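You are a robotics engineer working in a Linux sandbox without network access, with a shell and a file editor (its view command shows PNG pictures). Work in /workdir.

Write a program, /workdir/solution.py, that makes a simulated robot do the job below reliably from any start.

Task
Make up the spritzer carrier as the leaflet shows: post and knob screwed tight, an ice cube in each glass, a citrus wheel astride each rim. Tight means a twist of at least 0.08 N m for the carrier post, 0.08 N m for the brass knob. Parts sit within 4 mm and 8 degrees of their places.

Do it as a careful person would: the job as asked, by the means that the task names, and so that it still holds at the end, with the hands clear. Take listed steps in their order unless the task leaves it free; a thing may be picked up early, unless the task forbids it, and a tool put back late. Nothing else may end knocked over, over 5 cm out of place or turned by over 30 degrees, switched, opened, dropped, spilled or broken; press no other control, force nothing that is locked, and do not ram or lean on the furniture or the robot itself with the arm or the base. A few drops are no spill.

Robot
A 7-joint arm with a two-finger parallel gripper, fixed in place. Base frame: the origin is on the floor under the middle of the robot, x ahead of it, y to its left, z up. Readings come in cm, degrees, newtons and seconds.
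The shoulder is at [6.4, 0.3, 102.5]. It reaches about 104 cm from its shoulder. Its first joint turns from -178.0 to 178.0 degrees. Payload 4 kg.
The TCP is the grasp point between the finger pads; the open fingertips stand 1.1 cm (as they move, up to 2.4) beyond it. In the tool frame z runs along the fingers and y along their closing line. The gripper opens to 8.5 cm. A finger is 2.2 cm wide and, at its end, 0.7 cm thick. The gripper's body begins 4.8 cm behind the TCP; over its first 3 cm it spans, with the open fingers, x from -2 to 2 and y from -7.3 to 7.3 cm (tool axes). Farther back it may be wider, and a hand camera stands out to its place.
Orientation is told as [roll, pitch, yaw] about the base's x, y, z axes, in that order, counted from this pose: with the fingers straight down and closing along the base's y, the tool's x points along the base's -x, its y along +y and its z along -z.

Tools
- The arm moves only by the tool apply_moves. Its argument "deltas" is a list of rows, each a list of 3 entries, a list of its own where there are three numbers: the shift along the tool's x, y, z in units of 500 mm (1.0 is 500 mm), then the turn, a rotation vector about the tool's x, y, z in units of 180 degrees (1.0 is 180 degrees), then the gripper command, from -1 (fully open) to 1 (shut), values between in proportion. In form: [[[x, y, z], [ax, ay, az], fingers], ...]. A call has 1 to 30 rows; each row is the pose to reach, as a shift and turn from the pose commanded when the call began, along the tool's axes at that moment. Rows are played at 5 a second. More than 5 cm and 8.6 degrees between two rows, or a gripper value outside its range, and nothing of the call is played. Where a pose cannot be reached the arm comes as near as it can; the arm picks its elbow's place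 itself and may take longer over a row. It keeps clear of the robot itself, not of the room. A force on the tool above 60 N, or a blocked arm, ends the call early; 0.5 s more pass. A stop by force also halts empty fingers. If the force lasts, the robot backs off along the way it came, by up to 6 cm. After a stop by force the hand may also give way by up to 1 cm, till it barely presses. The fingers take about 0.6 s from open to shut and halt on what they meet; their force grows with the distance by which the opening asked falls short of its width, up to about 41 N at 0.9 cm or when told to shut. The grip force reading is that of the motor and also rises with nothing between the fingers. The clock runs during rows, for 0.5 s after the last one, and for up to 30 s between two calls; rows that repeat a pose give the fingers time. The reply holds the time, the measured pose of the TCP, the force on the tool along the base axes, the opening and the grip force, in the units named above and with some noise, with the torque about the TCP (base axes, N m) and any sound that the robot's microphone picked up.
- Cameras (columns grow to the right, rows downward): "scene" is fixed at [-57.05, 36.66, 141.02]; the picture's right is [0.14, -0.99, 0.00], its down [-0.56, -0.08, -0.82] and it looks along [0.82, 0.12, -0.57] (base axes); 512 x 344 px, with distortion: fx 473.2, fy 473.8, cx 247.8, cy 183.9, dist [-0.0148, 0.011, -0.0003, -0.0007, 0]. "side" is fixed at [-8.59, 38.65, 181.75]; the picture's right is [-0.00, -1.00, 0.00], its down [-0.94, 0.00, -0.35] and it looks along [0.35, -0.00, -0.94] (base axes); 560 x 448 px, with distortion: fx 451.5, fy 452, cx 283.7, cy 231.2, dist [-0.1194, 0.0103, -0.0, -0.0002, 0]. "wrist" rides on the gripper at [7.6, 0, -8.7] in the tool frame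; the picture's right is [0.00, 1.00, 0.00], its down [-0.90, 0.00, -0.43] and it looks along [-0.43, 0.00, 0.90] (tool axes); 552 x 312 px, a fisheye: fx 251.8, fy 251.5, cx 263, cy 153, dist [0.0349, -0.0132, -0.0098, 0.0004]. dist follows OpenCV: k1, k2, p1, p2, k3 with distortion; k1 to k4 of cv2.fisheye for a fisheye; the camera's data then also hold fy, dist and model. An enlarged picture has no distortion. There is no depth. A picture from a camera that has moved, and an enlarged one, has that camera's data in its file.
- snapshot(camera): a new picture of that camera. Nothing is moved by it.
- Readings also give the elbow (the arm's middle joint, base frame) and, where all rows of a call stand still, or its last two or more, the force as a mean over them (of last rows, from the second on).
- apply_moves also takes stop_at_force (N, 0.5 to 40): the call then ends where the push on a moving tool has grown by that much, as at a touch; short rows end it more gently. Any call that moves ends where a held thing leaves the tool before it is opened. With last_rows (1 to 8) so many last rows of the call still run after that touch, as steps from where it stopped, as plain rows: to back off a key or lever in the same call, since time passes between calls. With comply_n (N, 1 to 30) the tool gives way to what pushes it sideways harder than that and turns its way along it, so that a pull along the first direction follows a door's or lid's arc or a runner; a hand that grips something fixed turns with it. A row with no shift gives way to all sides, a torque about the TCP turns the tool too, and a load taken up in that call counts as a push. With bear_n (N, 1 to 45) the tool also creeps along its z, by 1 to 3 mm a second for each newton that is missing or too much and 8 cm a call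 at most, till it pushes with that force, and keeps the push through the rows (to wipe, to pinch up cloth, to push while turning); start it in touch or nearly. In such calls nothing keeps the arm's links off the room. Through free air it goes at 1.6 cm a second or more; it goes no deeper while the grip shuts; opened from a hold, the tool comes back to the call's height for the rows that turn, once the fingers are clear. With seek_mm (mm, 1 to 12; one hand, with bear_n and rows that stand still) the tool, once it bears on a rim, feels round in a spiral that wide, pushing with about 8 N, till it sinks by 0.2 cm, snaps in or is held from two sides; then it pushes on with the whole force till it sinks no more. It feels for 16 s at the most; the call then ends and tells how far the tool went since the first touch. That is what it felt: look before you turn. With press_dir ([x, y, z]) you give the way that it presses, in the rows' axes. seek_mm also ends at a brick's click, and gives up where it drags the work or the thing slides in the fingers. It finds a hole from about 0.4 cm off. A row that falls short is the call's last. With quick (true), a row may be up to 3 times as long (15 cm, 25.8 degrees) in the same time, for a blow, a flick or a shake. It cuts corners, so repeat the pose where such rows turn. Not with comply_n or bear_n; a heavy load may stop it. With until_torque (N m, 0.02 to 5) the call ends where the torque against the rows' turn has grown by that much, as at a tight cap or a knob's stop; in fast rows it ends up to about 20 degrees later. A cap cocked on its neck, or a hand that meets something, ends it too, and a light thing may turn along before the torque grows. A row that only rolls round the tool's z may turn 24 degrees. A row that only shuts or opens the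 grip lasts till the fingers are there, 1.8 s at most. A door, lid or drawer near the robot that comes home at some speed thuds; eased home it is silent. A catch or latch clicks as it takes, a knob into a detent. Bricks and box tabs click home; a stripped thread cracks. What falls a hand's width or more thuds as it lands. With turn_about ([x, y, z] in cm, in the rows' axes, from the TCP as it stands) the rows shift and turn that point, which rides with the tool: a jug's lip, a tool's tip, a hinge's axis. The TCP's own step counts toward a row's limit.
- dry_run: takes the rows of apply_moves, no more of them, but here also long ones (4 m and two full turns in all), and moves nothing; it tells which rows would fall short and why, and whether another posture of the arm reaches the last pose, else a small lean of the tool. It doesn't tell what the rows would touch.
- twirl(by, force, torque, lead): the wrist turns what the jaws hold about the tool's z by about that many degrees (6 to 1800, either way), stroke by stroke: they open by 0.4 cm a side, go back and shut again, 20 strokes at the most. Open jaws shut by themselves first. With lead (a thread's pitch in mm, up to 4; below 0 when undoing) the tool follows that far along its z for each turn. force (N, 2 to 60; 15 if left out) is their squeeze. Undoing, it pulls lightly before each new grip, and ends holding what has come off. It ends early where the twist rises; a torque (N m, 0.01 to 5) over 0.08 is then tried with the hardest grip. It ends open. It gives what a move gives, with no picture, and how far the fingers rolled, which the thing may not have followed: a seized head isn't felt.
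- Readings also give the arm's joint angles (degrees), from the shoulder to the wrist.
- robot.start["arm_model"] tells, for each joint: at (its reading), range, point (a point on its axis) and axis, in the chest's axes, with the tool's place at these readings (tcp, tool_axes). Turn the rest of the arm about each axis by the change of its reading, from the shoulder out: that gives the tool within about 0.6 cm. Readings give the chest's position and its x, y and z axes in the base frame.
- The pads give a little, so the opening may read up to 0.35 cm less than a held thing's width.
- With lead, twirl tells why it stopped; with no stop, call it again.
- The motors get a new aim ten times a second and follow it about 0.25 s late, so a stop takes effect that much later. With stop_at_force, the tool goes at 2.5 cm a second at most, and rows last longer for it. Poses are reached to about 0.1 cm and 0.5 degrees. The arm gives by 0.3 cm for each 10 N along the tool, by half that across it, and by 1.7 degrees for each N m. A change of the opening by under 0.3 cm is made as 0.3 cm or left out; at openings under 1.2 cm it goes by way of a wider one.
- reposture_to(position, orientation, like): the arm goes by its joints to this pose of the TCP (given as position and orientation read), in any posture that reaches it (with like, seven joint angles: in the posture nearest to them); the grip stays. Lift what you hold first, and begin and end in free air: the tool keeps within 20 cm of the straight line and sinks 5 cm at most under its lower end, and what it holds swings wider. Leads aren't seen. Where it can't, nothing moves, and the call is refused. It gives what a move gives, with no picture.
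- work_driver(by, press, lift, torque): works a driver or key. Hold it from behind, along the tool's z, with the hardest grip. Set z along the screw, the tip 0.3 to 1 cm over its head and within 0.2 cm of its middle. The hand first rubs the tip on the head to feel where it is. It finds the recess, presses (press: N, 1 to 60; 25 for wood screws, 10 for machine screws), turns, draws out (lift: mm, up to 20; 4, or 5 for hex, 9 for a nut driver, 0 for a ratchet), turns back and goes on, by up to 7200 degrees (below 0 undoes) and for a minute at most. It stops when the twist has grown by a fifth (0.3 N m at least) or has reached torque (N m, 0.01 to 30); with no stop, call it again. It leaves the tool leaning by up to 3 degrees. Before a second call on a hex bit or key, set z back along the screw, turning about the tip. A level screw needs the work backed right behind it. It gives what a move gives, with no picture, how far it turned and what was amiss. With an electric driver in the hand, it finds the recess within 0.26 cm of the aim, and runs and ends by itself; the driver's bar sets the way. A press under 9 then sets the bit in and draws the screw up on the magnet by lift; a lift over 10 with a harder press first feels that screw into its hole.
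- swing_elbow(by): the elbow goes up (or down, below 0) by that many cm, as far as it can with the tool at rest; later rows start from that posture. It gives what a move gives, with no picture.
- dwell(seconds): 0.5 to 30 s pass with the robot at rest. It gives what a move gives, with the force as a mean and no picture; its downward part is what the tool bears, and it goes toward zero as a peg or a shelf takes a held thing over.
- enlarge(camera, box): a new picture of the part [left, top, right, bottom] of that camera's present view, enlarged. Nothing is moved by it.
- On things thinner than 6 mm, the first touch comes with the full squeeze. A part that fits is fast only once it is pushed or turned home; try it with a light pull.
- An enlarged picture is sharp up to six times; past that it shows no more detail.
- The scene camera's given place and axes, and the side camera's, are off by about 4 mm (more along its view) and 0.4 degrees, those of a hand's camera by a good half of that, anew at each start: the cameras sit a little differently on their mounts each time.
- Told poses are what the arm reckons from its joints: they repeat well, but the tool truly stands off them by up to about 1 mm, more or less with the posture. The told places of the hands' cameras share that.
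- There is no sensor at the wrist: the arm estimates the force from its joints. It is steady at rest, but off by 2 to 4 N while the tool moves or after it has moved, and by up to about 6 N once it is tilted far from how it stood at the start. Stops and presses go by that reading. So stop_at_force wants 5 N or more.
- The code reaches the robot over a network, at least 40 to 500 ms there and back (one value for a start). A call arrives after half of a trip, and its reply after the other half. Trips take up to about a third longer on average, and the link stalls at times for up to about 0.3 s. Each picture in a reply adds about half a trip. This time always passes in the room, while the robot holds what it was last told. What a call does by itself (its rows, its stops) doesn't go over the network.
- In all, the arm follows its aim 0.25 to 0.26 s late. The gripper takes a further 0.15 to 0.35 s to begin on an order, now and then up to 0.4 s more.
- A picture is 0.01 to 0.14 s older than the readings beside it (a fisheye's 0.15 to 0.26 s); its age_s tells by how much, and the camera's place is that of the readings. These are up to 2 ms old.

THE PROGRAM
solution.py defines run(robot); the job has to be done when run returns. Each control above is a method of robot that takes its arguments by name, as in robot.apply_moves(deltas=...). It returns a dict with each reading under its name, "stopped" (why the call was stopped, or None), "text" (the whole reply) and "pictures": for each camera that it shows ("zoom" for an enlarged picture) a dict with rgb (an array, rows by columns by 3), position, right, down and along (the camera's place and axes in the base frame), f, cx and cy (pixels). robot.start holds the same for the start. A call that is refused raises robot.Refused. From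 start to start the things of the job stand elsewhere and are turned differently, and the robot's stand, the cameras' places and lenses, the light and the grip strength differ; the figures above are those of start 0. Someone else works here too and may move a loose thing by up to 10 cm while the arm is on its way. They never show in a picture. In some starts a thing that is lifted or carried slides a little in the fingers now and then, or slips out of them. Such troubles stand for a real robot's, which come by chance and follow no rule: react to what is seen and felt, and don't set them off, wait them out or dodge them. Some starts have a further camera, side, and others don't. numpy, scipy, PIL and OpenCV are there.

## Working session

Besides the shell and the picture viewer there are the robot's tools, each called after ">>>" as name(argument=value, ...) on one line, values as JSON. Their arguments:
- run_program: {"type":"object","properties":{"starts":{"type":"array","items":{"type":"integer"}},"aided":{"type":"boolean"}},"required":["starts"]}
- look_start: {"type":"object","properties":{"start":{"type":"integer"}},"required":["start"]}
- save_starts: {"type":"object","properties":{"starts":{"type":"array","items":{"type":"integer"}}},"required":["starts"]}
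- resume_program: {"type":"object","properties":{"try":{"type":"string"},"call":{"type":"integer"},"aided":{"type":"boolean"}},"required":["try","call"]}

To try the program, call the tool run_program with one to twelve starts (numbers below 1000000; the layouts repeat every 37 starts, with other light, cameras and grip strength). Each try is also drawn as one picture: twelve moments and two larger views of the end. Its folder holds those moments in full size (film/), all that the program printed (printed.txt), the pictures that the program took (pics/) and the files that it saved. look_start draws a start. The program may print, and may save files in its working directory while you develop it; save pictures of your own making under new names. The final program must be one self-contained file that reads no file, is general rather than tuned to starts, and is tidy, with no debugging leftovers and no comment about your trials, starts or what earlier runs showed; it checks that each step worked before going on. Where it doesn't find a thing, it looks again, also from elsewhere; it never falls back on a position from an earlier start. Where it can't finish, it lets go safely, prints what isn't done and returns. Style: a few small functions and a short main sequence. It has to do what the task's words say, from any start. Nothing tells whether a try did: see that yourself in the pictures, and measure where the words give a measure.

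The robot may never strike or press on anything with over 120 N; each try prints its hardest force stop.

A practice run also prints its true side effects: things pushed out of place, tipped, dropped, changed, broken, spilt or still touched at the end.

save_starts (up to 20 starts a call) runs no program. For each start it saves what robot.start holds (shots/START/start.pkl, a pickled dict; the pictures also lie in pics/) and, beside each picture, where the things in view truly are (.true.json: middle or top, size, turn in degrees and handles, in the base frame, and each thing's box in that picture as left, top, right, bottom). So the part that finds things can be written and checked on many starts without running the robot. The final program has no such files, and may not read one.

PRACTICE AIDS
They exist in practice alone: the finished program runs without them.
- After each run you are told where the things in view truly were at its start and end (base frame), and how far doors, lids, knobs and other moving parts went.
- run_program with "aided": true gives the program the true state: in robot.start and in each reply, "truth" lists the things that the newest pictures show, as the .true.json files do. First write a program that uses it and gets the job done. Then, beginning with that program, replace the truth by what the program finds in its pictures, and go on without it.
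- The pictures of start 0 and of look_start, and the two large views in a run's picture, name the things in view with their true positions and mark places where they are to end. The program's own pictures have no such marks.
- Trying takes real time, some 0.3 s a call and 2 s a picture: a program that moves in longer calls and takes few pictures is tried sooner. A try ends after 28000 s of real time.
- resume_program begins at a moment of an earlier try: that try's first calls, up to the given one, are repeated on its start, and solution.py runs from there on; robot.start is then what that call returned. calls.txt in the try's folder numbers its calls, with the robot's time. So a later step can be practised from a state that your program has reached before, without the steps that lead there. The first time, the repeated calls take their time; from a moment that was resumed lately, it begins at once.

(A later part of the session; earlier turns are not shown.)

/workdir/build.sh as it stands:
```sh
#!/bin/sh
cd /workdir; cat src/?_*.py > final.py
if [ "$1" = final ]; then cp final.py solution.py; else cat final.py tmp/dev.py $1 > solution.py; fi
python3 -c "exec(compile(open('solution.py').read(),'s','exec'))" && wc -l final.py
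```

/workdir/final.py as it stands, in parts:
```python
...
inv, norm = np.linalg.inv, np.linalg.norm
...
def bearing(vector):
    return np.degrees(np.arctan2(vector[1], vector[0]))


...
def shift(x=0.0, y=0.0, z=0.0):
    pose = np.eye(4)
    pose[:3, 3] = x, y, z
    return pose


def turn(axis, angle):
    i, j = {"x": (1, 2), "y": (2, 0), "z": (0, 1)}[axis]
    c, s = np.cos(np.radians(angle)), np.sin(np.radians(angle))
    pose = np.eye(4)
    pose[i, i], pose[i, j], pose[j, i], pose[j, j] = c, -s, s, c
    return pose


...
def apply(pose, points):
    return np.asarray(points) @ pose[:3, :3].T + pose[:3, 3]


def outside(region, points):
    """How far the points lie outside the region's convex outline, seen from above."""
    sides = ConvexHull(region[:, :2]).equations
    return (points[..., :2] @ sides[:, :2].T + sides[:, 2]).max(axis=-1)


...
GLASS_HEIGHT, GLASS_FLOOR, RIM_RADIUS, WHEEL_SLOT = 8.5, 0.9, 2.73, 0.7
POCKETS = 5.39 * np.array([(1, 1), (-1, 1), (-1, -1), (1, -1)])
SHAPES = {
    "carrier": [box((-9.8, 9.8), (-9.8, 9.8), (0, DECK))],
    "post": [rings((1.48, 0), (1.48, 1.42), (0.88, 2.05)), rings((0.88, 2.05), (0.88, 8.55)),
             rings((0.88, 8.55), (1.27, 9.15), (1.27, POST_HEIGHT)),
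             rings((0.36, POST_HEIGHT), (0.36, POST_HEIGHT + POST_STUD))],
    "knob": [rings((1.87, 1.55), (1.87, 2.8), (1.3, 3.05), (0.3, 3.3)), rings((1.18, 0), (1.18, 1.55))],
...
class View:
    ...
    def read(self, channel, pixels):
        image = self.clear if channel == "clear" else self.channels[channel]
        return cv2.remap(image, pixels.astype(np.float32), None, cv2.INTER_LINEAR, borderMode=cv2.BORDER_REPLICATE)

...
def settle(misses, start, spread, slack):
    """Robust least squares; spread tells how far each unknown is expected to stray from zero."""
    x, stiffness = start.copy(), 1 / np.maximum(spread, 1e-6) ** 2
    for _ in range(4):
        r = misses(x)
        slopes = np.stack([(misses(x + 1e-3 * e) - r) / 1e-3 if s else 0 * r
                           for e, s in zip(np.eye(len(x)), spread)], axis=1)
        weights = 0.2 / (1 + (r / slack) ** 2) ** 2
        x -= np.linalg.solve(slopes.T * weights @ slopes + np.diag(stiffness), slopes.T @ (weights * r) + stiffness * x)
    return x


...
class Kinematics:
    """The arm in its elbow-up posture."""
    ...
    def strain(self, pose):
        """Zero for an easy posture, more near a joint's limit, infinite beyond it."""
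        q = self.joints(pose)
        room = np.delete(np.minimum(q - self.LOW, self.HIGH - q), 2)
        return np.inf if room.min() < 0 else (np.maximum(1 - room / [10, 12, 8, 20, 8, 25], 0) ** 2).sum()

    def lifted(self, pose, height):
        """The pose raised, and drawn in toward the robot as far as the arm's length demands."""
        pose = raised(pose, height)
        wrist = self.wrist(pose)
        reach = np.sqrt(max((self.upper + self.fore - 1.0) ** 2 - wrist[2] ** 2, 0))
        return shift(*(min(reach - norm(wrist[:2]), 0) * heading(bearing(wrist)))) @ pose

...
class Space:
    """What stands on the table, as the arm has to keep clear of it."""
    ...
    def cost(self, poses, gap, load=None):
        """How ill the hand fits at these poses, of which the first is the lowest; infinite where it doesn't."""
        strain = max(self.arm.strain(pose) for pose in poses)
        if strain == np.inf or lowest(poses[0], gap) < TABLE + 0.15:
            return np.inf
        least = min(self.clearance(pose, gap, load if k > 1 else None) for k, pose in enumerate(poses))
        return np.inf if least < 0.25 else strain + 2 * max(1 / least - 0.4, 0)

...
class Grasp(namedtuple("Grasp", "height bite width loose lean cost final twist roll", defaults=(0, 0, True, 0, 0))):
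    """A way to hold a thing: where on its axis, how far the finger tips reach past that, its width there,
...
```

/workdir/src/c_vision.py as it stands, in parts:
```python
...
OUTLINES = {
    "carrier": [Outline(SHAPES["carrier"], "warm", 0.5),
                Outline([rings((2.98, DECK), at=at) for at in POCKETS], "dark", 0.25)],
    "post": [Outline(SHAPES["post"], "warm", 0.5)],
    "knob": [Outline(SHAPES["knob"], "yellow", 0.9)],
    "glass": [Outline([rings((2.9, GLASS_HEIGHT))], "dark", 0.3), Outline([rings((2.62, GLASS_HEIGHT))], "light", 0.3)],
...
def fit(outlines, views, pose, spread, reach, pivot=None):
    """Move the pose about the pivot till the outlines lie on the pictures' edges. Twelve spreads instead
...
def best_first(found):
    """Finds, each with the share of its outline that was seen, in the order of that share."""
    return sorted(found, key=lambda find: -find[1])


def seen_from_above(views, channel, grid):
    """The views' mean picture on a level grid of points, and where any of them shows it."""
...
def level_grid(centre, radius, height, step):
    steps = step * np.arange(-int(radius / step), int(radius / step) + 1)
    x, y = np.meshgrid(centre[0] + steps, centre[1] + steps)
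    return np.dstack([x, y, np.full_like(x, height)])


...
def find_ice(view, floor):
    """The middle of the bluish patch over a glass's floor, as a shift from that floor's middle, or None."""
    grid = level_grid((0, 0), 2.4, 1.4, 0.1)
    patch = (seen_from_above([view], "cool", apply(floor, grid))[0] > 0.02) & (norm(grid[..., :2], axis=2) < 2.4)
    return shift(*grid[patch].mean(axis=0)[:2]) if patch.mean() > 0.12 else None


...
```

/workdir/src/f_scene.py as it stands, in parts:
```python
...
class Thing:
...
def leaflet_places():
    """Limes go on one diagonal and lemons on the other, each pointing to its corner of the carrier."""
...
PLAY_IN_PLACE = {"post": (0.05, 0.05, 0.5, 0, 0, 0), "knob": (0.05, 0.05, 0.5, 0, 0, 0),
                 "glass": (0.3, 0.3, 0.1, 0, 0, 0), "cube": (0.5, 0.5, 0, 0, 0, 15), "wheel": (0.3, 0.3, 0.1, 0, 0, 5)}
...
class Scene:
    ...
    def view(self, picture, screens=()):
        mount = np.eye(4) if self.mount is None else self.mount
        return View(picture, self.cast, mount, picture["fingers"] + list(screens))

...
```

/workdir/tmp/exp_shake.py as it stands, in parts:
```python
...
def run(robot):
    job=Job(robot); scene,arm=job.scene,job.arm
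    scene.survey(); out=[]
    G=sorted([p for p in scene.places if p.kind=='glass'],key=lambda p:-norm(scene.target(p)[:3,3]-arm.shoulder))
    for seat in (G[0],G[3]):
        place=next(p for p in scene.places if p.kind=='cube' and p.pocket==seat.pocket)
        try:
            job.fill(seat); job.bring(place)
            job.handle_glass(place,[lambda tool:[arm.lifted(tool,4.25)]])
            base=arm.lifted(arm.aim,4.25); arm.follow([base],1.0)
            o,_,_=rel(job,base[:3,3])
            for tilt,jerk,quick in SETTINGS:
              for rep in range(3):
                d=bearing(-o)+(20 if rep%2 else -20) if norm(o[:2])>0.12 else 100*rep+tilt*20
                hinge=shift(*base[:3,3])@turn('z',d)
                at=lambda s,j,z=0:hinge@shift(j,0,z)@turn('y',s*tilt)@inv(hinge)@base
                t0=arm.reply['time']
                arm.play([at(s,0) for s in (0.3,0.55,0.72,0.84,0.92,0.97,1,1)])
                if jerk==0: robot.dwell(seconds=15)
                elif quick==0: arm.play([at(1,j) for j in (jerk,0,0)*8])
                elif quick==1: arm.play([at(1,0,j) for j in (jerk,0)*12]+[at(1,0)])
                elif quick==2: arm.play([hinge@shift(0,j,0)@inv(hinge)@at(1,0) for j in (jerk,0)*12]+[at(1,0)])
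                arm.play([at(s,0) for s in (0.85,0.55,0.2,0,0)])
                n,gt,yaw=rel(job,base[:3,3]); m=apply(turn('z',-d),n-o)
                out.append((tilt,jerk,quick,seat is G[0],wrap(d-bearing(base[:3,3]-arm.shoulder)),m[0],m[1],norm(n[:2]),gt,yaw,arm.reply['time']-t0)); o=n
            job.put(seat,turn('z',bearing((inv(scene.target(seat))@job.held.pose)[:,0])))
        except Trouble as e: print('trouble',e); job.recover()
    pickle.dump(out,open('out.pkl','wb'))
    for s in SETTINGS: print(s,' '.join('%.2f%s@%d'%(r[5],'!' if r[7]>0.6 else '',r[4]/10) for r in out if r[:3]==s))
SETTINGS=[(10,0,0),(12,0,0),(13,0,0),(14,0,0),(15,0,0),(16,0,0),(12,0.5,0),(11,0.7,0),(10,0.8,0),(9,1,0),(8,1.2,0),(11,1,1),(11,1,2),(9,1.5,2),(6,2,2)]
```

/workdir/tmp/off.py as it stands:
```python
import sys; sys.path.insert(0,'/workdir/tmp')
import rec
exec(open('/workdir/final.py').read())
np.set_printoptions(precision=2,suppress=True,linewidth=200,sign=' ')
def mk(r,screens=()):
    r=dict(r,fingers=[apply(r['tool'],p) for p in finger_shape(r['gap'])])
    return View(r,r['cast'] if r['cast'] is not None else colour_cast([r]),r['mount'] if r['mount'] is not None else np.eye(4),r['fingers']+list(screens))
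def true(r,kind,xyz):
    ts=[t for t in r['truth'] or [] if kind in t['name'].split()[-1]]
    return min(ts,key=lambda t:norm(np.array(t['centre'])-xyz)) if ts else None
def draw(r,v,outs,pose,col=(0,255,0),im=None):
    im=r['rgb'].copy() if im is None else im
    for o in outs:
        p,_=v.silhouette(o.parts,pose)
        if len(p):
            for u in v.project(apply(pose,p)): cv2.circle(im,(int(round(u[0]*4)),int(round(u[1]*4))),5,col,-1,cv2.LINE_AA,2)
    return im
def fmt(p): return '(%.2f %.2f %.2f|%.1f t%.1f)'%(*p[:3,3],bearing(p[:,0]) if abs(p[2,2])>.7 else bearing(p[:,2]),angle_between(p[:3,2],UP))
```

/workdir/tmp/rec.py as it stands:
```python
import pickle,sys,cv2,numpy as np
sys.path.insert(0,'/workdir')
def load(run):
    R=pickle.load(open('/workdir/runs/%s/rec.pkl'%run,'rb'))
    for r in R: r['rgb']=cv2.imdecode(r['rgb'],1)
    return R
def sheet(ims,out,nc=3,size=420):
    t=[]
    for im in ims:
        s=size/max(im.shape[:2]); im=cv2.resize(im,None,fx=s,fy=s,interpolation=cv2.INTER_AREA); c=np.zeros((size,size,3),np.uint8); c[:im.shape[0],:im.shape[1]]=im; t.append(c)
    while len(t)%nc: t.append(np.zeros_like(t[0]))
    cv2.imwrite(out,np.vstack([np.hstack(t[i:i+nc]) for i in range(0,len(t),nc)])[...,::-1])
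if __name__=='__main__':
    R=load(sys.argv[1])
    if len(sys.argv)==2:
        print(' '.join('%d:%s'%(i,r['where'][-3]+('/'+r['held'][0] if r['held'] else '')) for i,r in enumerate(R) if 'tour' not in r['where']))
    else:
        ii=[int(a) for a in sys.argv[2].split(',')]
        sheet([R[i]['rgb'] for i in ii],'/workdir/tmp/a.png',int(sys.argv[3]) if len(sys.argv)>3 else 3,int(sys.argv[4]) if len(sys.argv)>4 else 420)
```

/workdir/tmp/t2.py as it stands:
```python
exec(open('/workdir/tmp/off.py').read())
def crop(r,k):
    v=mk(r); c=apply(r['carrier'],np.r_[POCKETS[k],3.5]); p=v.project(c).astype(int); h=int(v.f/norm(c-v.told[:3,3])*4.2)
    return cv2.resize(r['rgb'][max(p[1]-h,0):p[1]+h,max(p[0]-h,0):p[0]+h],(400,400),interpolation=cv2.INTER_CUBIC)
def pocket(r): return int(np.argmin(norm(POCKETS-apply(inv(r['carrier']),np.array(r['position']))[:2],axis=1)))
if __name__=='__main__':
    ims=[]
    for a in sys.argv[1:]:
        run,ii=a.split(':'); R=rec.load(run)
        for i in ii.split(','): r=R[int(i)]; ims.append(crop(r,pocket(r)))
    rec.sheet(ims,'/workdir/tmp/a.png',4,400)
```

>>> run_program(starts=[171,176], aided=true)

```text
start 171: the program ran to its end; ended at 1389 s after 483 calls; force stops 0; side effects: none; picture: runs/075_start171/film.png
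truly, at the start (base frame, cm): spritzer carrier middle [46.4, 46.4, 76.0], turned 135.0 degrees; spritzer glass middle [21.8, 38.4, 78.2], turned 64.0 degrees; berry ice cube middle [48.1, 22.5, 75.9], turned -54.0 degrees; lime wheel middle [60.7, 31.4, 76.9], turned 56.0 degrees; spritzer glass middle [15.9, 44.7, 78.2], turned 52.0 degrees; berry ice cube middle [52.2, 18.0, 75.9], turned -50.0 degrees; lemon wheel middle [65.0, 28.4, 76.9], turned 56.0 degrees; spritzer glass middle [33.9, 32.3, 78.2], turned -168.0 degrees; berry ice cube middle [52.6, 26.5, 75.9], turned -46.0 degrees; lime wheel middle [69.3, 25.5, 76.9], turned 56.0 degrees; spritzer glass middle [40.6, 72.8, 78.2], turned -28.0 degrees; berry ice cube middle [56.6, 22.1, 75.9], turned -42.0 degrees; lemon wheel middle [73.6, 22.6, 76.9], turned 56.0 degrees; carrier post middle [27.8, 57.1, 75.4], turned -154.0 degrees; brass knob middle [23.2, 64.3, 75.6], turned -70.0 degrees; ice dish middle [52.4, 22.3, 74.6], turned -48.0 degrees
truly, at the end (base frame, cm): spritzer carrier middle [46.4, 46.4, 76.0], turned 135.0 degrees; spritzer glass middle [21.8, 38.4, 78.2], turned 64.0 degrees; berry ice cube middle [48.1, 22.5, 75.9], turned -54.0 degrees; lime wheel middle [60.7, 31.4, 76.9], turned 56.0 degrees; spritzer glass middle [46.3, 54.1, 79.4], turned -145.0 degrees; berry ice cube middle [46.3, 38.7, 77.5], turned -44.0 degrees; lemon wheel middle [65.0, 28.4, 76.9], turned 56.0 degrees; spritzer glass middle [46.4, 38.8, 79.4], turned -33.0 degrees; berry ice cube middle [52.6, 26.5, 75.9], turned -46.0 degrees; lime wheel middle [69.3, 25.5, 76.9], turned 56.0 degrees; spritzer glass middle [40.6, 72.8, 78.2], turned -28.0 degrees; berry ice cube middle [46.5, 54.2, 77.5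], turned -13.0 degrees; lemon wheel middle [73.6, 22.6, 76.9], turned 56.0 degrees; carrier post middle [27.8, 57.1, 75.4], turned -154.0 degrees; brass knob middle [23.2, 64.3, 75.6], turned -70.0 degrees; ice dish middle [52.4, 22.3, 74.6], turned -48.0 degrees
(10, 0, 0) 0.00@10 0.03@14 0.00@9 0.03@15 0.00@-10 0.00@0
(12, 0, 0) 0.08@9 0.00@12 -0.08@8 0.00@-16 -0.06@-6 0.07@0
(13, 0, 0) 0.00@9 0.10@13 0.00@8 0.18@-1 0.13@11 0.00@5
(14, 0, 0) 0.14@8 0.35@14 -0.14@0 0.20@-12 0.09@6 0.14@7
(15, 0, 0) 0.00@-1 -0.05@2 0.00@1 0.22@-10 0.22@6 0.14@9
(16, 0, 0) 0.09@1 0.88!@5 1.20!@-15 0.36@-9 0.41@6 0.30@-12
(12, 0.5, 0) -0.28!@0 0.32@3 -0.28!@0 -0.04@-1 0.11@3 0.10@3
(11, 0.7, 0) 0.28@-1 0.10@3 0.00@0 0.14@17 0.09@2 0.05@1
(10, 0.8, 0) 0.00@0 0.11@3 -0.06@0 0.09@15 0.09@-10 0.13@-1
(9, 1, 0) 0.00@-1 0.00@2 -0.00@-1 -0.10@13 -0.10@-12 0.18@16
(8, 1.2, 0) -0.06@-1 0.30@3 0.09@-4 0.03@11 0.21@-14 0.14@0
(11, 1, 1) 0.14@0 0.06@-9 0.09@-2 0.14@17 0.00@3 0.00@0
(11, 1, 2) 0.08@16 0.13@1 -0.05@0 0.14@0 -0.08@-8 0.09@-1
(9, 1.5, 2) 0.00@12 0.54@-13 0.00@3 0.20@13 0.04@2 0.00@0
(6, 2, 2) 0.31@3 0.21@5 0.00@13 0.35@0 0.15@-11 0.14@-8

start 176: the program ran to its end; ended at 1523 s after 478 calls; force stops 0; side effects: none; picture: runs/075_start176/film.png
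truly, at the start (base frame, cm): spritzer carrier middle [43.7, 40.2, 76.0], turned -44.0 degrees; spritzer glass middle [36.3, 58.4, 78.2], turned 50.0 degrees; berry ice cube middle [47.7, 14.6, 75.9], turned -50.0 degrees; lime wheel middle [62.0, 26.4, 76.9], turned 50.0 degrees; spritzer glass middle [12.2, 57.6, 78.2], turned -34.0 degrees; berry ice cube middle [52.0, 10.4, 75.9], turned -46.0 degrees; lemon wheel middle [66.0, 23.0, 76.9], turned 50.0 degrees; spritzer glass middle [32.7, 29.0, 78.2], turned 6.0 degrees; berry ice cube middle [51.9, 18.9, 75.9], turned -42.0 degrees; lime wheel middle [69.9, 19.7, 76.9], turned 50.0 degrees; spritzer glass middle [26.1, 65.2, 78.2], turned 111.0 degrees; berry ice cube middle [56.2, 14.7, 75.9], turned -38.0 degrees; lemon wheel middle [73.9, 16.3, 76.9], turned 50.0 degrees; carrier post middle [27.2, 43.5, 75.4], turned 45.0 degrees; brass knob middle [24.0, 55.3, 75.6], turned 77.0 degrees; ice dish middle [52.0, 14.6, 74.6], turned -44.0 degrees
truly, at the end (base frame, cm): spritzer carrier middle [43.7, 40.2, 76.0], turned -44.0 degrees; spritzer glass middle [36.3, 58.4, 78.2], turned 50.0 degrees; berry ice cube middle [47.7, 14.6, 75.9], turned -50.0 degrees; lime wheel middle [62.0, 26.4, 76.9], turned 50.0 degrees; spritzer glass middle [43.6, 47.9, 79.4], turned 102.0 degrees; berry ice cube middle [43.8, 32.6, 77.5], turned -42.0 degrees; lemon wheel middle [66.0, 23.0, 76.9], turned 50.0 degrees; spritzer glass middle [43.8, 32.6, 79.4], turned 143.0 degrees; berry ice cube middle [51.9, 18.9, 75.9], turned -42.0 degrees; lime wheel middle [69.9, 19.7, 76.9], turned 50.0 degrees; spritzer glass middle [26.1, 65.2, 78.2], turned 111.0 degrees; berry ice cube middle [43.5, 48.2, 77.5], turned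 46.0 degrees; lemon wheel middle [73.9, 16.3, 76.9], turned 50.0 degrees; carrier post middle [27.2, 43.5, 75.4], turned 45.0 degrees; brass knob middle [24.0, 55.3, 75.6], turned 77.0 degrees; ice dish middle [52.0, 14.6, 74.6], turned -44.0 degrees
(10, 0, 0) 0.09@14 0.09@-3 -0.08@-1 0.04@-1 -0.00@-10 0.00@0
(12, 0, 0) 0.09@-7 0.03@-7 0.00@-2 0.17@-16 0.10@4 0.04@-1
(13, 0, 0) 0.04@-2 0.10@-5 0.10@4 0.20@-14 0.10@4 0.09@-1
(14, 0, 0) 0.18@-13 0.13@1 0.14@6 0.10@-12 0.03@6 0.21@0
(15, 0, 0) 0.27@-11 0.22@10 0.64!@8 0.22@7 0.36@0 0.31@16
(16, 0, 0) 0.28@-10 0.30@-5 0.39@-13 0.54@-15 0.41@3 0.22@-10
(12, 0.5, 0) -0.04@-2 0.22@2 0.09@-2 0.22@-16 0.20@5 0.09@-1
(11, 0.7, 0) 0.08@16 0.00@1 0.00@-2 0.22@17 -0.09@2 0.14@0
(10, 0.8, 0) 0.13@-2 0.00@-11 0.14@-1 0.07@0 0.00@2 0.13@-1
(9, 1, 0) 0.04@15 0.00@-13 -0.00@-3 0.00@13 0.20@-12 0.19@2
(8, 1.2, 0) -0.09@10 0.09@14 0.00@-5 0.00@11 0.39@-14 0.00@2
(11, 1, 1) 0.06@16 0.00@10 0.00@6 0.09@2 0.00@6 0.00@2
(11, 1, 2) 0.00@6 0.04@10 -0.09@0 0.00@2 -0.09@6 0.09@2
(9, 1.5, 2) 0.04@6 -0.10@-13 0.26@-3 -0.03@2 0.10@5 -0.09@2
(6, 2, 2) 0.04@15 0.00@17 0.26@13 0.28@2 0.00@17 0.06@-8
```

```bash
cd /workdir; python3 - <<'E'
s=open('tmp/exp_shake.py').read()
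s=s.replace("                t0=arm.reply['time']\n","""                t0=arm.reply['time']
                for aside in (0,30,-30,60,-60,90,-90,180):
                    hinge=shift(*base[:3,3])@turn('z',d+aside)
                    if arm.strain(at(1,0))<np.inf: d+=aside; break
""")
s=s.replace("robot.dwell(seconds=15)","[robot.dwell(seconds=quick/2) for _ in (0,1)]")
s=s.replace('range(3)','range(4)')
s=s[:s.index('SETTINGS=[')]+'SETTINGS=[(13,0,60),(14,0,50),(14.5,0,40),(15,0,30),(15.5,0,24)]\n'
open('tmp/exp_shake.py','w').write(s)
E
cat final.py tmp/exp_shake.py > solution.py
```

```text
(no output)
```

>>> run_program(starts=[171,177,179,181], aided=true)

```text
start 171: the program ran to its end; ended at 2067 s after 317 calls; force stops 0; side effects: none; picture: runs/076_start171/film.png
truly, at the start (base frame, cm): spritzer carrier middle [46.4, 46.4, 76.0], turned 135.0 degrees; spritzer glass middle [21.8, 38.4, 78.2], turned 64.0 degrees; berry ice cube middle [48.1, 22.5, 75.9], turned -54.0 degrees; lime wheel middle [60.7, 31.4, 76.9], turned 56.0 degrees; spritzer glass middle [15.9, 44.7, 78.2], turned 52.0 degrees; berry ice cube middle [52.2, 18.0, 75.9], turned -50.0 degrees; lemon wheel middle [65.0, 28.4, 76.9], turned 56.0 degrees; spritzer glass middle [33.9, 32.3, 78.2], turned -168.0 degrees; berry ice cube middle [52.6, 26.5, 75.9], turned -46.0 degrees; lime wheel middle [69.3, 25.5, 76.9], turned 56.0 degrees; spritzer glass middle [40.6, 72.8, 78.2], turned -28.0 degrees; berry ice cube middle [56.6, 22.1, 75.9], turned -42.0 degrees; lemon wheel middle [73.6, 22.6, 76.9], turned 56.0 degrees; carrier post middle [27.8, 57.1, 75.4], turned -154.0 degrees; brass knob middle [23.2, 64.3, 75.6], turned -70.0 degrees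; ice dish middle [52.4, 22.3, 74.6], turned -48.0 degrees
truly, at the end (base frame, cm): spritzer carrier middle [46.4, 46.4, 76.0], turned 135.0 degrees; spritzer glass middle [21.8, 38.4, 78.2], turned 64.0 degrees; berry ice cube middle [45.8, 38.8, 77.5], turned 46.0 degrees; lime wheel middle [60.7, 31.4, 76.9], turned 56.0 degrees; spritzer glass middle [46.4, 54.1, 79.4], turned -145.0 degrees; berry ice cube middle [46.2, 54.1, 77.5], turned 43.0 degrees; lemon wheel middle [65.0, 28.4, 76.9], turned 56.0 degrees; spritzer glass middle [46.4, 38.7, 79.4], turned -33.0 degrees; berry ice cube middle [52.6, 26.5, 75.9], turned -46.0 degrees; lime wheel middle [69.3, 25.5, 76.9], turned 56.0 degrees; spritzer glass middle [40.6, 72.8, 78.2], turned -28.0 degrees; berry ice cube middle [56.6, 22.1, 75.9], turned -42.0 degrees; lemon wheel middle [73.6, 22.6, 76.9], turned 56.0 degrees; carrier post middle [27.8, 57.1, 75.4], turned -154.0 degrees; brass knob middle [23.2, 64.3, 75.6], turned -70.0 degrees; ice dish middle [52.4, 22.3, 74.6], turned -48.0 degrees
(13, 0, 60) 0.18@-15 0.15@8 0.20@-5 0.08@8 0.05@-10 0.04@-6 0.00@-10 0.00@-6
(14, 0, 50) 0.00@-6 0.05@6 0.19@6 0.10@-6 0.14@-10 0.10@-5 0.00@-10 0.04@-6
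(14.5, 0, 40) 0.22@-12 0.14@8 -0.00@-8 0.00@7 0.07@-9 0.13@-2 0.13@-10 0.35@-17
(15, 0, 30) 0.14@-8 0.14@8 0.14@-8 0.00@8 0.07@-3 0.22@3 0.18@-1 0.45@-16
(15.5, 0, 24) 0.28@7 0.43@-9 0.66@9 0.22@-7 0.22@0 0.35@6 0.63@-9 0.98!@11

start 177: the program ran to its end; ended at 2049 s after 319 calls; force stops 0; side effects: none; picture: runs/076_start177/film.png
truly, at the start (base frame, cm): spritzer carrier middle [32.8, 42.3, 76.0], turned -40.0 degrees; spritzer glass middle [16.5, 54.2, 78.2], turned -123.0 degrees; berry ice cube middle [44.1, 13.9, 75.9], turned -50.0 degrees; lime wheel middle [54.9, 25.5, 76.9], turned 62.0 degrees; spritzer glass middle [11.9, 45.1, 78.2], turned -34.0 degrees; berry ice cube middle [48.4, 9.7, 75.9], turned -46.0 degrees; lemon wheel middle [59.5, 23.1, 76.9], turned 62.0 degrees; spritzer glass middle [36.6, 23.2, 78.2], turned 33.0 degrees; berry ice cube middle [48.2, 18.2, 75.9], turned -42.0 degrees; lime wheel middle [64.1, 20.7, 76.9], turned 62.0 degrees; spritzer glass middle [16.6, 35.6, 78.2], turned 45.0 degrees; berry ice cube middle [52.5, 14.1, 75.9], turned -38.0 degrees; lemon wheel middle [68.7, 18.2, 76.9], turned 62.0 degrees; carrier post middle [33.2, 68.2, 75.4], turned 31.0 degrees; brass knob middle [3.4, 58.1, 75.6], turned 12.0 degrees
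truly, at the end (base frame, cm): spritzer carrier middle [32.8, 42.3, 76.0], turned -40.0 degrees; spritzer glass middle [33.5, 34.6, 79.4], turned 16.0 degrees; berry ice cube middle [44.1, 13.9, 75.9], turned -50.0 degrees; lime wheel middle [54.9, 25.5, 76.9], turned 62.0 degrees; spritzer glass middle [32.1, 49.9, 79.4], turned 32.0 degrees; berry ice cube middle [48.4, 9.7, 75.9], turned -46.0 degrees; lemon wheel middle [59.5, 23.1, 76.9], turned 62.0 degrees; spritzer glass middle [36.6, 23.2, 78.2], turned 33.0 degrees; berry ice cube middle [33.2, 34.7, 77.5], turned 48.0 degrees; lime wheel middle [64.1, 20.7, 76.9], turned 62.0 degrees; spritzer glass middle [16.6, 35.6, 78.2], turned 45.0 degrees; berry ice cube middle [32.1, 50.0, 77.5], turned 45.0 degrees; lemon wheel middle [68.7, 18.2, 76.9], turned 62.0 degrees; carrier post middle [33.2, 68.2, 75.4], turned 31.0 degrees; brass knob middle [3.4, 58.1, 75.6], turned 12.0 degrees; ice dish middle [48.3, 14.0, 74.6], turned -44.0 degrees
(13, 0, 60) 0.21@-16 0.06@4 0.04@5 0.09@13 0.14@-8 0.00@-3 0.09@-7 0.00@-3
(14, 0, 50) 0.09@-3 0.13@-4 0.05@5 0.14@15 0.09@-7 0.09@-3 0.14@6 0.10@-5
(14.5, 0, 40) 0.22@-3 0.36@-3 0.30@12 0.41@-15 0.13@-11 0.00@-2 0.14@7 0.09@-7
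(15, 0, 30) 0.22@0 0.22@-2 0.30@11 0.45@17 0.36@-11 0.45@10 0.85!@-7 0.29@12
(15.5, 0, 24) 0.36@-2 0.22@9 0.09@8 0.22@-4 0.29@5 0.40@13 0.36@9 0.11@-5

start 179: the program ran to its end; ended at 2054 s after 317 calls; force stops 0; side effects: none; picture: runs/076_start179/film.png
truly, at the start (base frame, cm): spritzer carrier middle [35.8, 37.7, 76.0], turned -54.0 degrees; spritzer glass middle [9.8, 47.2, 78.2], turned 100.0 degrees; berry ice cube middle [44.0, 15.7, 75.9], turned -52.0 degrees; lime wheel middle [56.7, 32.3, 76.9], turned 25.0 degrees; spritzer glass middle [23.1, 59.6, 78.2], turned 126.0 degrees; berry ice cube middle [48.2, 11.4, 75.9], turned -48.0 degrees; lemon wheel middle [58.8, 27.6, 76.9], turned 25.0 degrees; spritzer glass middle [2.4, 60.4, 78.2], turned -157.0 degrees; berry ice cube middle [48.3, 19.9, 75.9], turned -44.0 degrees; lime wheel middle [61.0, 22.9, 76.9], turned 25.0 degrees; spritzer glass middle [21.5, 48.1, 78.2], turned 42.0 degrees; berry ice cube middle [52.5, 15.5, 75.9], turned -40.0 degrees; lemon wheel middle [63.2, 18.2, 76.9], turned 25.0 degrees; carrier post middle [17.0, 74.0, 75.4], turned -52.0 degrees; brass knob middle [14.4, 32.4, 75.6], turned -101.0 degrees; ice dish middle [48.2, 15.6, 74.6], turned -46.0 degrees
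truly, at the end (base frame, cm): spritzer carrier middle [35.8, 37.7, 76.0], turned -54.0 degrees; spritzer glass middle [34.6, 30.3, 79.4], turned -133.0 degrees; berry ice cube middle [44.0, 15.7, 75.9], turned -52.0 degrees; lime wheel middle [56.7, 32.3, 76.9], turned 25.0 degrees; spritzer glass middle [23.1, 59.6, 78.2], turned 126.0 degrees; berry ice cube middle [37.0, 45.3, 77.5], turned 38.0 degrees; lemon wheel middle [58.8, 27.6, 76.9], turned 25.0 degrees; spritzer glass middle [2.4, 60.4, 78.2], turned -157.0 degrees; berry ice cube middle [48.3, 19.9, 75.9], turned -44.0 degrees; lime wheel middle [61.0, 22.9, 76.9], turned 25.0 degrees; spritzer glass middle [36.9, 45.3, 79.4], turned 158.0 degrees; berry ice cube middle [34.8, 29.9, 77.5], turned -54.0 degrees; lemon wheel middle [63.2, 18.2, 76.9], turned 25.0 degrees; carrier post middle [17.0, 74.0, 75.4], turned -52.0 degrees; brass knob middle [14.4, 32.4, 75.6], turned -101.0 degrees; ice dish middle [48.2, 15.6, 74.6], turned -46.0 degrees
(13, 0, 60) 0.00@5 0.05@9 0.13@5 -0.04@9 0.10@3 -0.06@8 0.10@5 0.22@10
(14, 0, 50) 0.10@4 0.13@9 0.00@5 0.04@9 0.41@-12 0.09@7 0.10@3 0.22@8
(14.5, 0, 40) 0.28@-12 0.00@7 0.20@3 0.09@9 0.28@-11 0.19@6 0.13@2 0.27@10
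(15, 0, 30) 0.53!@-11 0.02@7 0.12@4 0.14@8 0.21@-3 0.14@0 0.36@15 0.21@0
(15.5, 0, 24) 0.20@3 0.22@9 0.14@9 0.21@-6 0.85!@-11 0.14@9 0.12@5 0.00@9

start 181: the program ran to its end; ended at 2098 s after 317 calls; force stops 0; side effects: none; picture: runs/076_start181/film.png
truly, at the start (base frame, cm): spritzer carrier middle [36.6, 37.5, 76.0], turned -142.0 degrees; spritzer glass middle [7.1, 52.5, 78.2], turned -70.0 degrees; berry ice cube middle [41.3, 15.8, 75.9], turned -49.0 degrees; lime wheel middle [55.7, 32.8, 76.9], turned 38.0 degrees; spritzer glass middle [24.1, 61.8, 78.2], turned -88.0 degrees; berry ice cube middle [45.7, 11.7, 75.9], turned -45.0 degrees; lemon wheel middle [58.9, 28.7, 76.9], turned 38.0 degrees; spritzer glass middle [31.3, 79.3, 78.2], turned -7.0 degrees; berry ice cube middle [45.4, 20.2, 75.9], turned -41.0 degrees; lime wheel middle [62.1, 24.6, 76.9], turned 38.0 degrees; spritzer glass middle [10.5, 67.7, 78.2], turned 9.0 degrees; berry ice cube middle [49.8, 16.1, 75.9], turned -37.0 degrees; lemon wheel middle [65.3, 20.5, 76.9], turned 38.0 degrees; carrier post middle [27.7, 51.2, 75.4], turned -116.0 degrees; brass knob middle [15.7, 41.4, 75.6], turned -9.0 degrees; ice dish middle [45.6, 16.0, 74.6], turned -43.0 degrees
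truly, at the end (base frame, cm): spritzer carrier middle [36.6, 37.5, 76.0], turned -143.0 degrees; spritzer glass middle [37.6, 45.2, 79.4], turned -33.0 degrees; berry ice cube middle [41.3, 15.8, 75.9], turned -49.0 degrees; lime wheel middle [55.7, 32.8, 76.9], turned 38.0 degrees; spritzer glass middle [35.6, 30.0, 79.4], turned -50.0 degrees; berry ice cube middle [37.1, 45.1, 77.5], turned -74.0 degrees; lemon wheel middle [58.9, 28.7, 76.9], turned 38.0 degrees; spritzer glass middle [31.3, 79.3, 78.2], turned -7.0 degrees; berry ice cube middle [45.4, 20.2, 75.9], turned -41.0 degrees; lime wheel middle [62.1, 24.6, 76.9], turned 38.0 degrees; spritzer glass middle [10.5, 67.7, 78.2], turned 9.0 degrees; berry ice cube middle [35.5, 29.4, 77.5], turned -149.0 degrees; lemon wheel middle [65.3, 20.5, 76.9], turned 38.0 degrees; carrier post middle [27.7, 51.2, 75.4], turned -116.0 degrees; brass knob middle [15.7, 41.4, 75.6], turned -9.0 degrees; ice dish middle [45.6, 16.0, 74.6], turned -43.0 degrees
(13, 0, 60) 0.21@16 0.13@-12 0.21@16 0.22@14 0.20@-14 0.07@-8 0.32@-15 0.18@1
(14, 0, 50) 0.11@-4 0.09@-3 0.00@6 0.14@16 0.31@-11 0.09@6 0.09@7 0.36@17
(14.5, 0, 40) 0.13@-2 0.09@-2 0.08@7 0.36@-16 0.12@-3 0.21@0 0.06@8 0.42@-17
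(15, 0, 30) 0.28@-1 0.22@-1 0.20@12 0.45@-16 0.32@-2 0.09@3 0.31@-3 0.50@-16
(15.5, 0, 24) 0.30@0 0.28@0 0.98!@15 0.14!@-1 0.28@0 0.13@6 0.22@-2 0.60!@-15
```

```bash
cd /workdir; ./build.sh >/dev/null; cat > tmp/t7.py <<'E'
exec(open('/workdir/tmp/t2.py').read().split("if __name__")[0])
import glob,os,pickle
D=[];PL=leaflet_places()
for d in sorted(glob.glob('runs/06[19]*')+glob.glob('runs/07[012]*')):
    if not os.path.exists(d+'/rec.pkl') or 'shake_ice' not in open(d+'/log.txt').read(): continue
    R=pickle.load(open(d+'/rec.pkl','rb'))
    for i,r in enumerate(R[:-1]):
        n=R[i+1]
        if r['held'] and r['held'][0]=='glass' and 'look_at_held' in r['where'] and 'inspect' in n['where'] and n['filled'][3+3*pocket(n)]:
            k=pocket(n); n=dict(n,rgb=cv2.imdecode(n['rgb'],1)); r=dict(r,rgb=cv2.imdecode(r['rgb'],1)); v=mk(n)
            target=n['carrier']@PL[3+3*k].offset; ice=find_ice(v,target)
            if ice is None: continue
            c,q=best_first(fit(OUTLINES['cube'],[v],target@ice@turn('z',y),PLAY_IN_PLACE['cube'],0.7) for y in (0,30,-30))[0]
            g,_=fit(OUTLINES['glass'],[v],n['carrier']@PL[2+3*k].offset,PLAY_IN_PLACE['glass'],0.7)
            pose=r['tool']@r['held'][1]
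            gp,qg=fit(OUTLINES['glass'],[mk(r)],pose,(0.1,0.1,0.5,0.2,0.2,0),0.6)
            cube=shift(*(gp[:3,3]-g[:3,3]))@c
            D.append(dict(r,run=d[5:],i=i,glass=gp,cube=inv(gp)@cube,lean=r['held'][2][4]))
print(len(D)); pickle.dump(D,open('tmp/held.pkl','wb'))
E
python3 tmp/t7.py; cat > tmp/t8.py <<'E'
exec(open('/workdir/tmp/t2.py').read().split("if __name__")[0])
import pickle
D=pickle.load(open('tmp/held.pkl','rb'))
THR=float(sys.argv[1])
def find_held_ice(view, glass, spin):
    grid = level_grid((0, 0), 2.6, GLASS_FLOOR + 2.7, 0.05)
    rays = apply(inv(glass), view.told[:3, 3]) - grid
    mouth = norm((grid + rays * (GLASS_HEIGHT - grid[..., 2:]) / rays[..., 2:])[..., :2], axis=2) < 2.5
    raw=seen_from_above([view], "cool", apply(glass, grid))[0]
    plan = np.clip(raw - THR,-0.04,0.04) * mouth
    face = outside(apply(turn("z", spin), SHAPES["cube"][0]), grid) < 0
    score = cv2.filter2D(plan, -1, face.astype(np.float32), borderType=cv2.BORDER_CONSTANT)*0.0025/0.04
    score -= 0.01*norm(grid[...,:2],axis=2)+100*(norm(grid[...,:2],axis=2)>1)
    return grid.reshape(-1, 3)[score.argmax()][:2],score.max(),raw,mouth
E_=[];ims=[]
for r in D:
    v=mk(r); o,s,raw,mouth=find_held_ice(v,r['glass'],bearing(r['cube'][:,0]))
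    cam=bearing(apply(inv(r['glass']),v.told[:3,3])); f=lambda p:apply(turn('z',-cam),np.r_[p[:2],0])[:2]
    e=f(o-r['cube'][:2,3]); E_.append((*e,s,r['lean']))
    if norm(e)>0.15:
        print(r['run'],r['i'],r['lean'],f(r['cube'][:2,3]),e,'%.2f'%s)
        ims+=[r['rgb'],np.dstack([np.clip(raw*1000+100,0,255)*(0.5+0.5*mouth)]*3).astype(np.uint8)]
E_=np.array(E_); print(len(E_),np.median(E_[:,:2],axis=0),np.percentile(norm(E_[:,:2],axis=1),[50,75,90,95]),Counter(E_[:,3]))
if ims: rec.sheet(ims[:24],'tmp/a.png',6,220)
E
python3 tmp/t8.py 0.06
```

```text
124
061_start139 49 0 [-0.52  0.14] [-0.18 -0.1 ] 2.13
061_start139 54 0 [-0.27  0.05] [-0.53 -0.01] 1.90
061_start143 59 0 [ 0.61  0.21] [-0.21 -0.21] -0.00
069_start113 72 0 [ 0.05  0.16] [-0.79  0.15] 1.09
070_start149 166 0 [-0.08  0.06] [ 0.18  0.39] 0.26
070_start158 100 0 [ 0.02 -0.16] [-0.47 -0.19] 1.16
070_start159 94 0 [-0.23 -0.04] [ 0.23 -0.01] 1.51
071_start164 70 0 [ 0.56 -0.09] [-1.37 -0.51] 0.83
071_start164 75 0 [ 0.12 -0.03] [-0.92 -0.57] 1.74
071_start166 70 0 [ 0.76  0.04] [-0.36 -0.04] -0.00
071_start166 80 0 [ 0.51 -0.05] [-1.46 -0.25] 0.94
071_start166 85 0 [ 0.25 -0.01] [-1.2  -0.29] 1.15
071_start167 48 0 [ 0.53  0.3 ] [-0.13 -0.3 ] -0.00
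071_start169 78 0 [ 0.31 -0.37] [ 0.14  0.37] -0.00
072_start172 78 0 [ 0.23 -0.4 ] [-0.38 -0.54] 0.25
072_start176 54 0 [ 0.34 -0.42] [ 0.06  0.72] 0.00
072_start176 74 0 [ 0.29  0.21] [ 0.06 -0.36] 0.04
072_start178 125 0 [ 0.57  0.19] [-0.12 -0.19] -0.00
072_start178 181 0 [ 0.56  0.17] [-0.11 -0.17] -0.00
124 [ 0.05 -0.01] [ 0.07  0.11  0.35  0.65] Counter({np.float64(0.0): 92, np.float64(5.0): 19, np.float64(10.0): 13})
```

View /workdir/tmp/a.png

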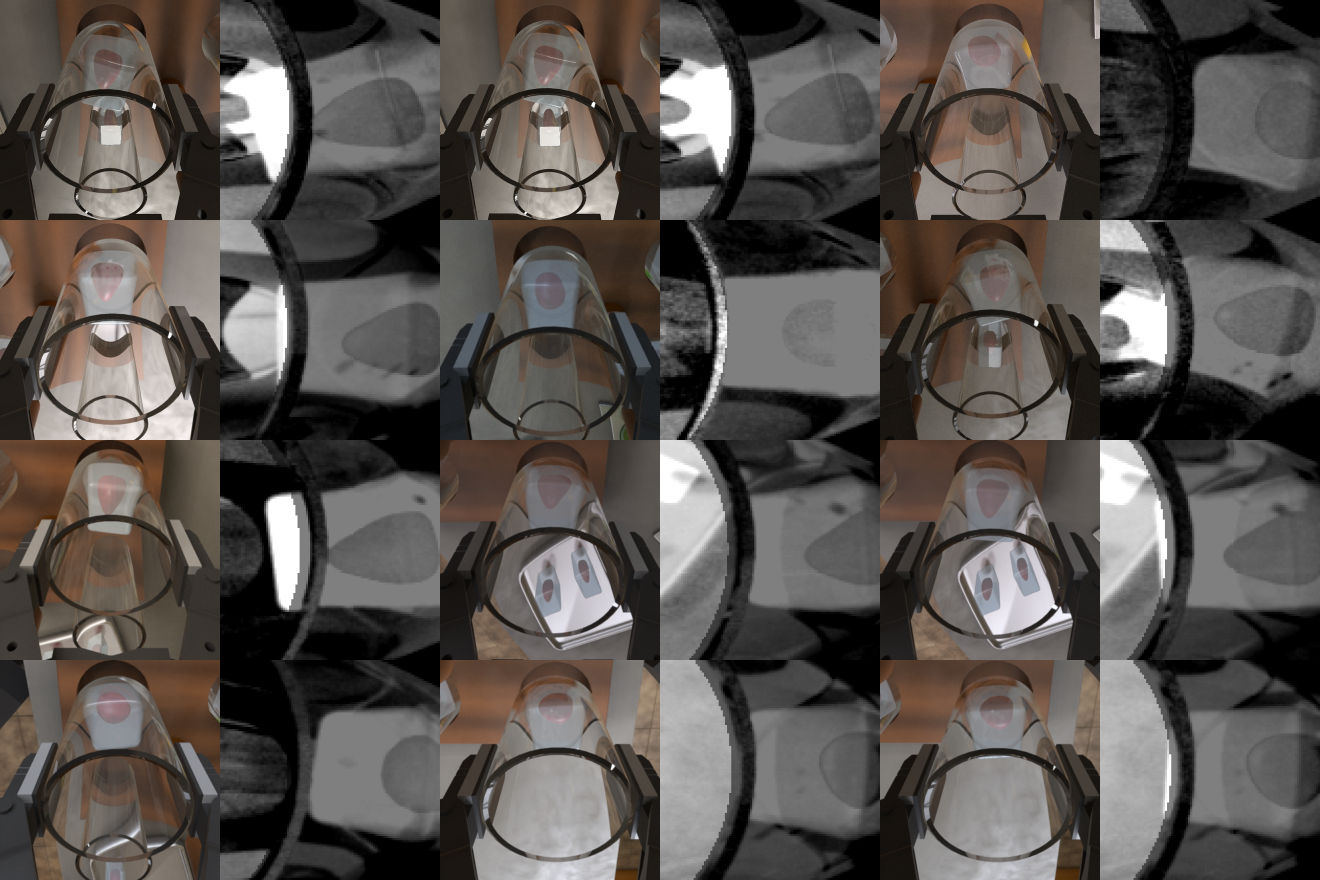

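```bash
cd /workdir; cat > tmp/t9.py <<'E'
exec(open('/workdir/tmp/off.py').read())
import glob,pickle,re,os
K=Kinematics(pickle.load(open(glob.glob('shots/*/start.pkl')[0],'rb')))
C=[]
for f in sorted(glob.glob('runs/07[012]*/log.txt')):
    m=re.findall(r'track_carrier \S* ?\(([-\d.]+) ([-\d.]+) 74.00\|([-\d.]+)',open(f).read())
    if m: C.append((f[5:-8],shift(float(m[-1][0]),float(m[-1][1]),74)@turn('z',float(m[-1][2]))))
PL=leaflet_places(); LIFT=float(sys.argv[1]); tot=Counter()
for name,c in C[int(sys.argv[2])::6]:
    things=[Thing('carrier',c)]+[Thing(p.kind,c@p.offset) for p in PL if p.kind in('post','knob','glass')]
    line=''
    for k in sorted(range(4),key=lambda k:-norm(apply(c,np.r_[POCKETS[k],0])-K.shoulder)):
        glass=c@PL[2+3*k].offset
        space=Space(K,[t for t in things if norm(t.pose[:2,3]-glass[:2,3])>4])
        line+=' | %d:'%norm((glass[:3,3]-K.shoulder)[:2])
        for d in range(0,360,60):
            direction=bearing(glass[:3,3]-K.shoulder)+d
            res='x'
            for lean in (15,10,5,0):
                g=Grasp(6.7,1.7,5.8,7.6,lean); ok=False
                for spin in range(0,360,10):
                    tool=glass@turn('z',spin)@g.tool
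                    if space.cost([tool],7.6)==np.inf: continue
                    up=K.lifted(tool,LIFT); hinge=shift(*up[:3,3])@turn('z',direction)
                    path=[tool,up,K.lifted(tool,8)]+[hinge@shift(j)@turn('y',12.5)@inv(hinge)@up for j in (0,1)]
                    if space.cost(path,7.6)<np.inf: ok=True;break
                if ok: res=str(lean//5); break
            line+=res; tot[res]+=1
    print(name,line)
print(tot)
E
python3 tmp/t9.py 4.25 0 & python3 tmp/t9.py 4.25 1 > tmp/o2.txt; wait; cat tmp/o2.txt
```

```text
070_start148  | 48:333333 | 45:333333 | 38:333333 | 34:333333
070_start154  | 51:333333 | 51:333333 | 41:333333 | 40:333333
071_start151  | 55:333333 | 54:333333 | 44:333333 | 43:333333
071_start165  | 59:333333 | 56:333333 | 50:333333 | 45:333333
072_start161  | 58:333333 | 52:333333 | 49:333333 | 43:333333
072_start176  | 60:333333 | 60:333333 | 50:333333 | 49:333333
Counter({'3': 144})
070_start149  | 73:xx212x | 69:x23333 | 63:333333 | 59:333333
070_start155  | 45:333333 | 45:333333 | 34:333333 | 34:333333
071_start160  | 53:333333 | 50:333333 | 43:333333 | 40:333333
071_start166  | 43:333333 | 41:333333 | 32:333333 | 31:333333
072_start171  | 67:233333 | 66:233333 | 56:333333 | 55:333333
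072_start177  | 56:333333 | 54:333333 | 46:333333 | 43:333333
Counter({'3': 134, '2': 5, 'x': 4, '1': 1})
```

```bash
cd /workdir; sed -n '/^def free_spots/,/^def rank_grasps/p;/^def plan_shift/,/^def plan_handling/p' src/d_plan.py; cp -r src tmp/src_before_loop
```

```text
def free_spots(space, kind, area, rest, yaws):
    """Resting poses inside the area's outline that leave room round the thing, handiest first."""
    grid = level_grid(area.mean(axis=0), 50, 0.0, 2.0).reshape(-1, 3)
    grid = grid[outside(area, grid) < -3]
    plan_view, spots = KDTree(space.points[:, :2]), []
    for point in grid:
        outward = point - space.arm.shoulder
        for yaw in yaws:
            pose = shift(*point[:2], TABLE) @ turn("z", bearing(-outward) + yaw) @ rest
            room = plan_view.query(apply(pose, SKINS[kind][::5])[:, :2])[0].min()
            if room > 1.5:
                spots.append((min(room, 7) - abs(norm(outward[:2]) - 56) / 5 - abs(wrap(yaw)) / 120, pose))
    chosen = []
    for _, pose in sorted(spots, key=lambda spot: -spot[0]):
        if not any(norm(pose[:3, 3] - other[:3, 3]) < 5 and near(pose, other, 5, 25) for other in chosen):
            chosen.append(pose)
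            yield pose


def rank_grasps(space, kind, pose, grasps, picking=False):
def plan_shift(space, kind, source, area, rest, suits):
    """A plan that lays a thing down, resting as it does now, at a free spot that suits."""
    picks = rank_grasps(space, kind, source, GRASPS[kind], picking=True)[:5]
    yaws = range(0, 360, 45) if rest[2, 2] < 0.9 else (0,)
    for spot in islice(free_spots(space, kind, area, rest, yaws), 24 if picks else 0):
        plan = plan_leg(space, kind, picks, spot)
        if plan.grasp and suits(spot):
            return plan
    return NO_PLAN


def plan_handling(space, glass, motion):
```

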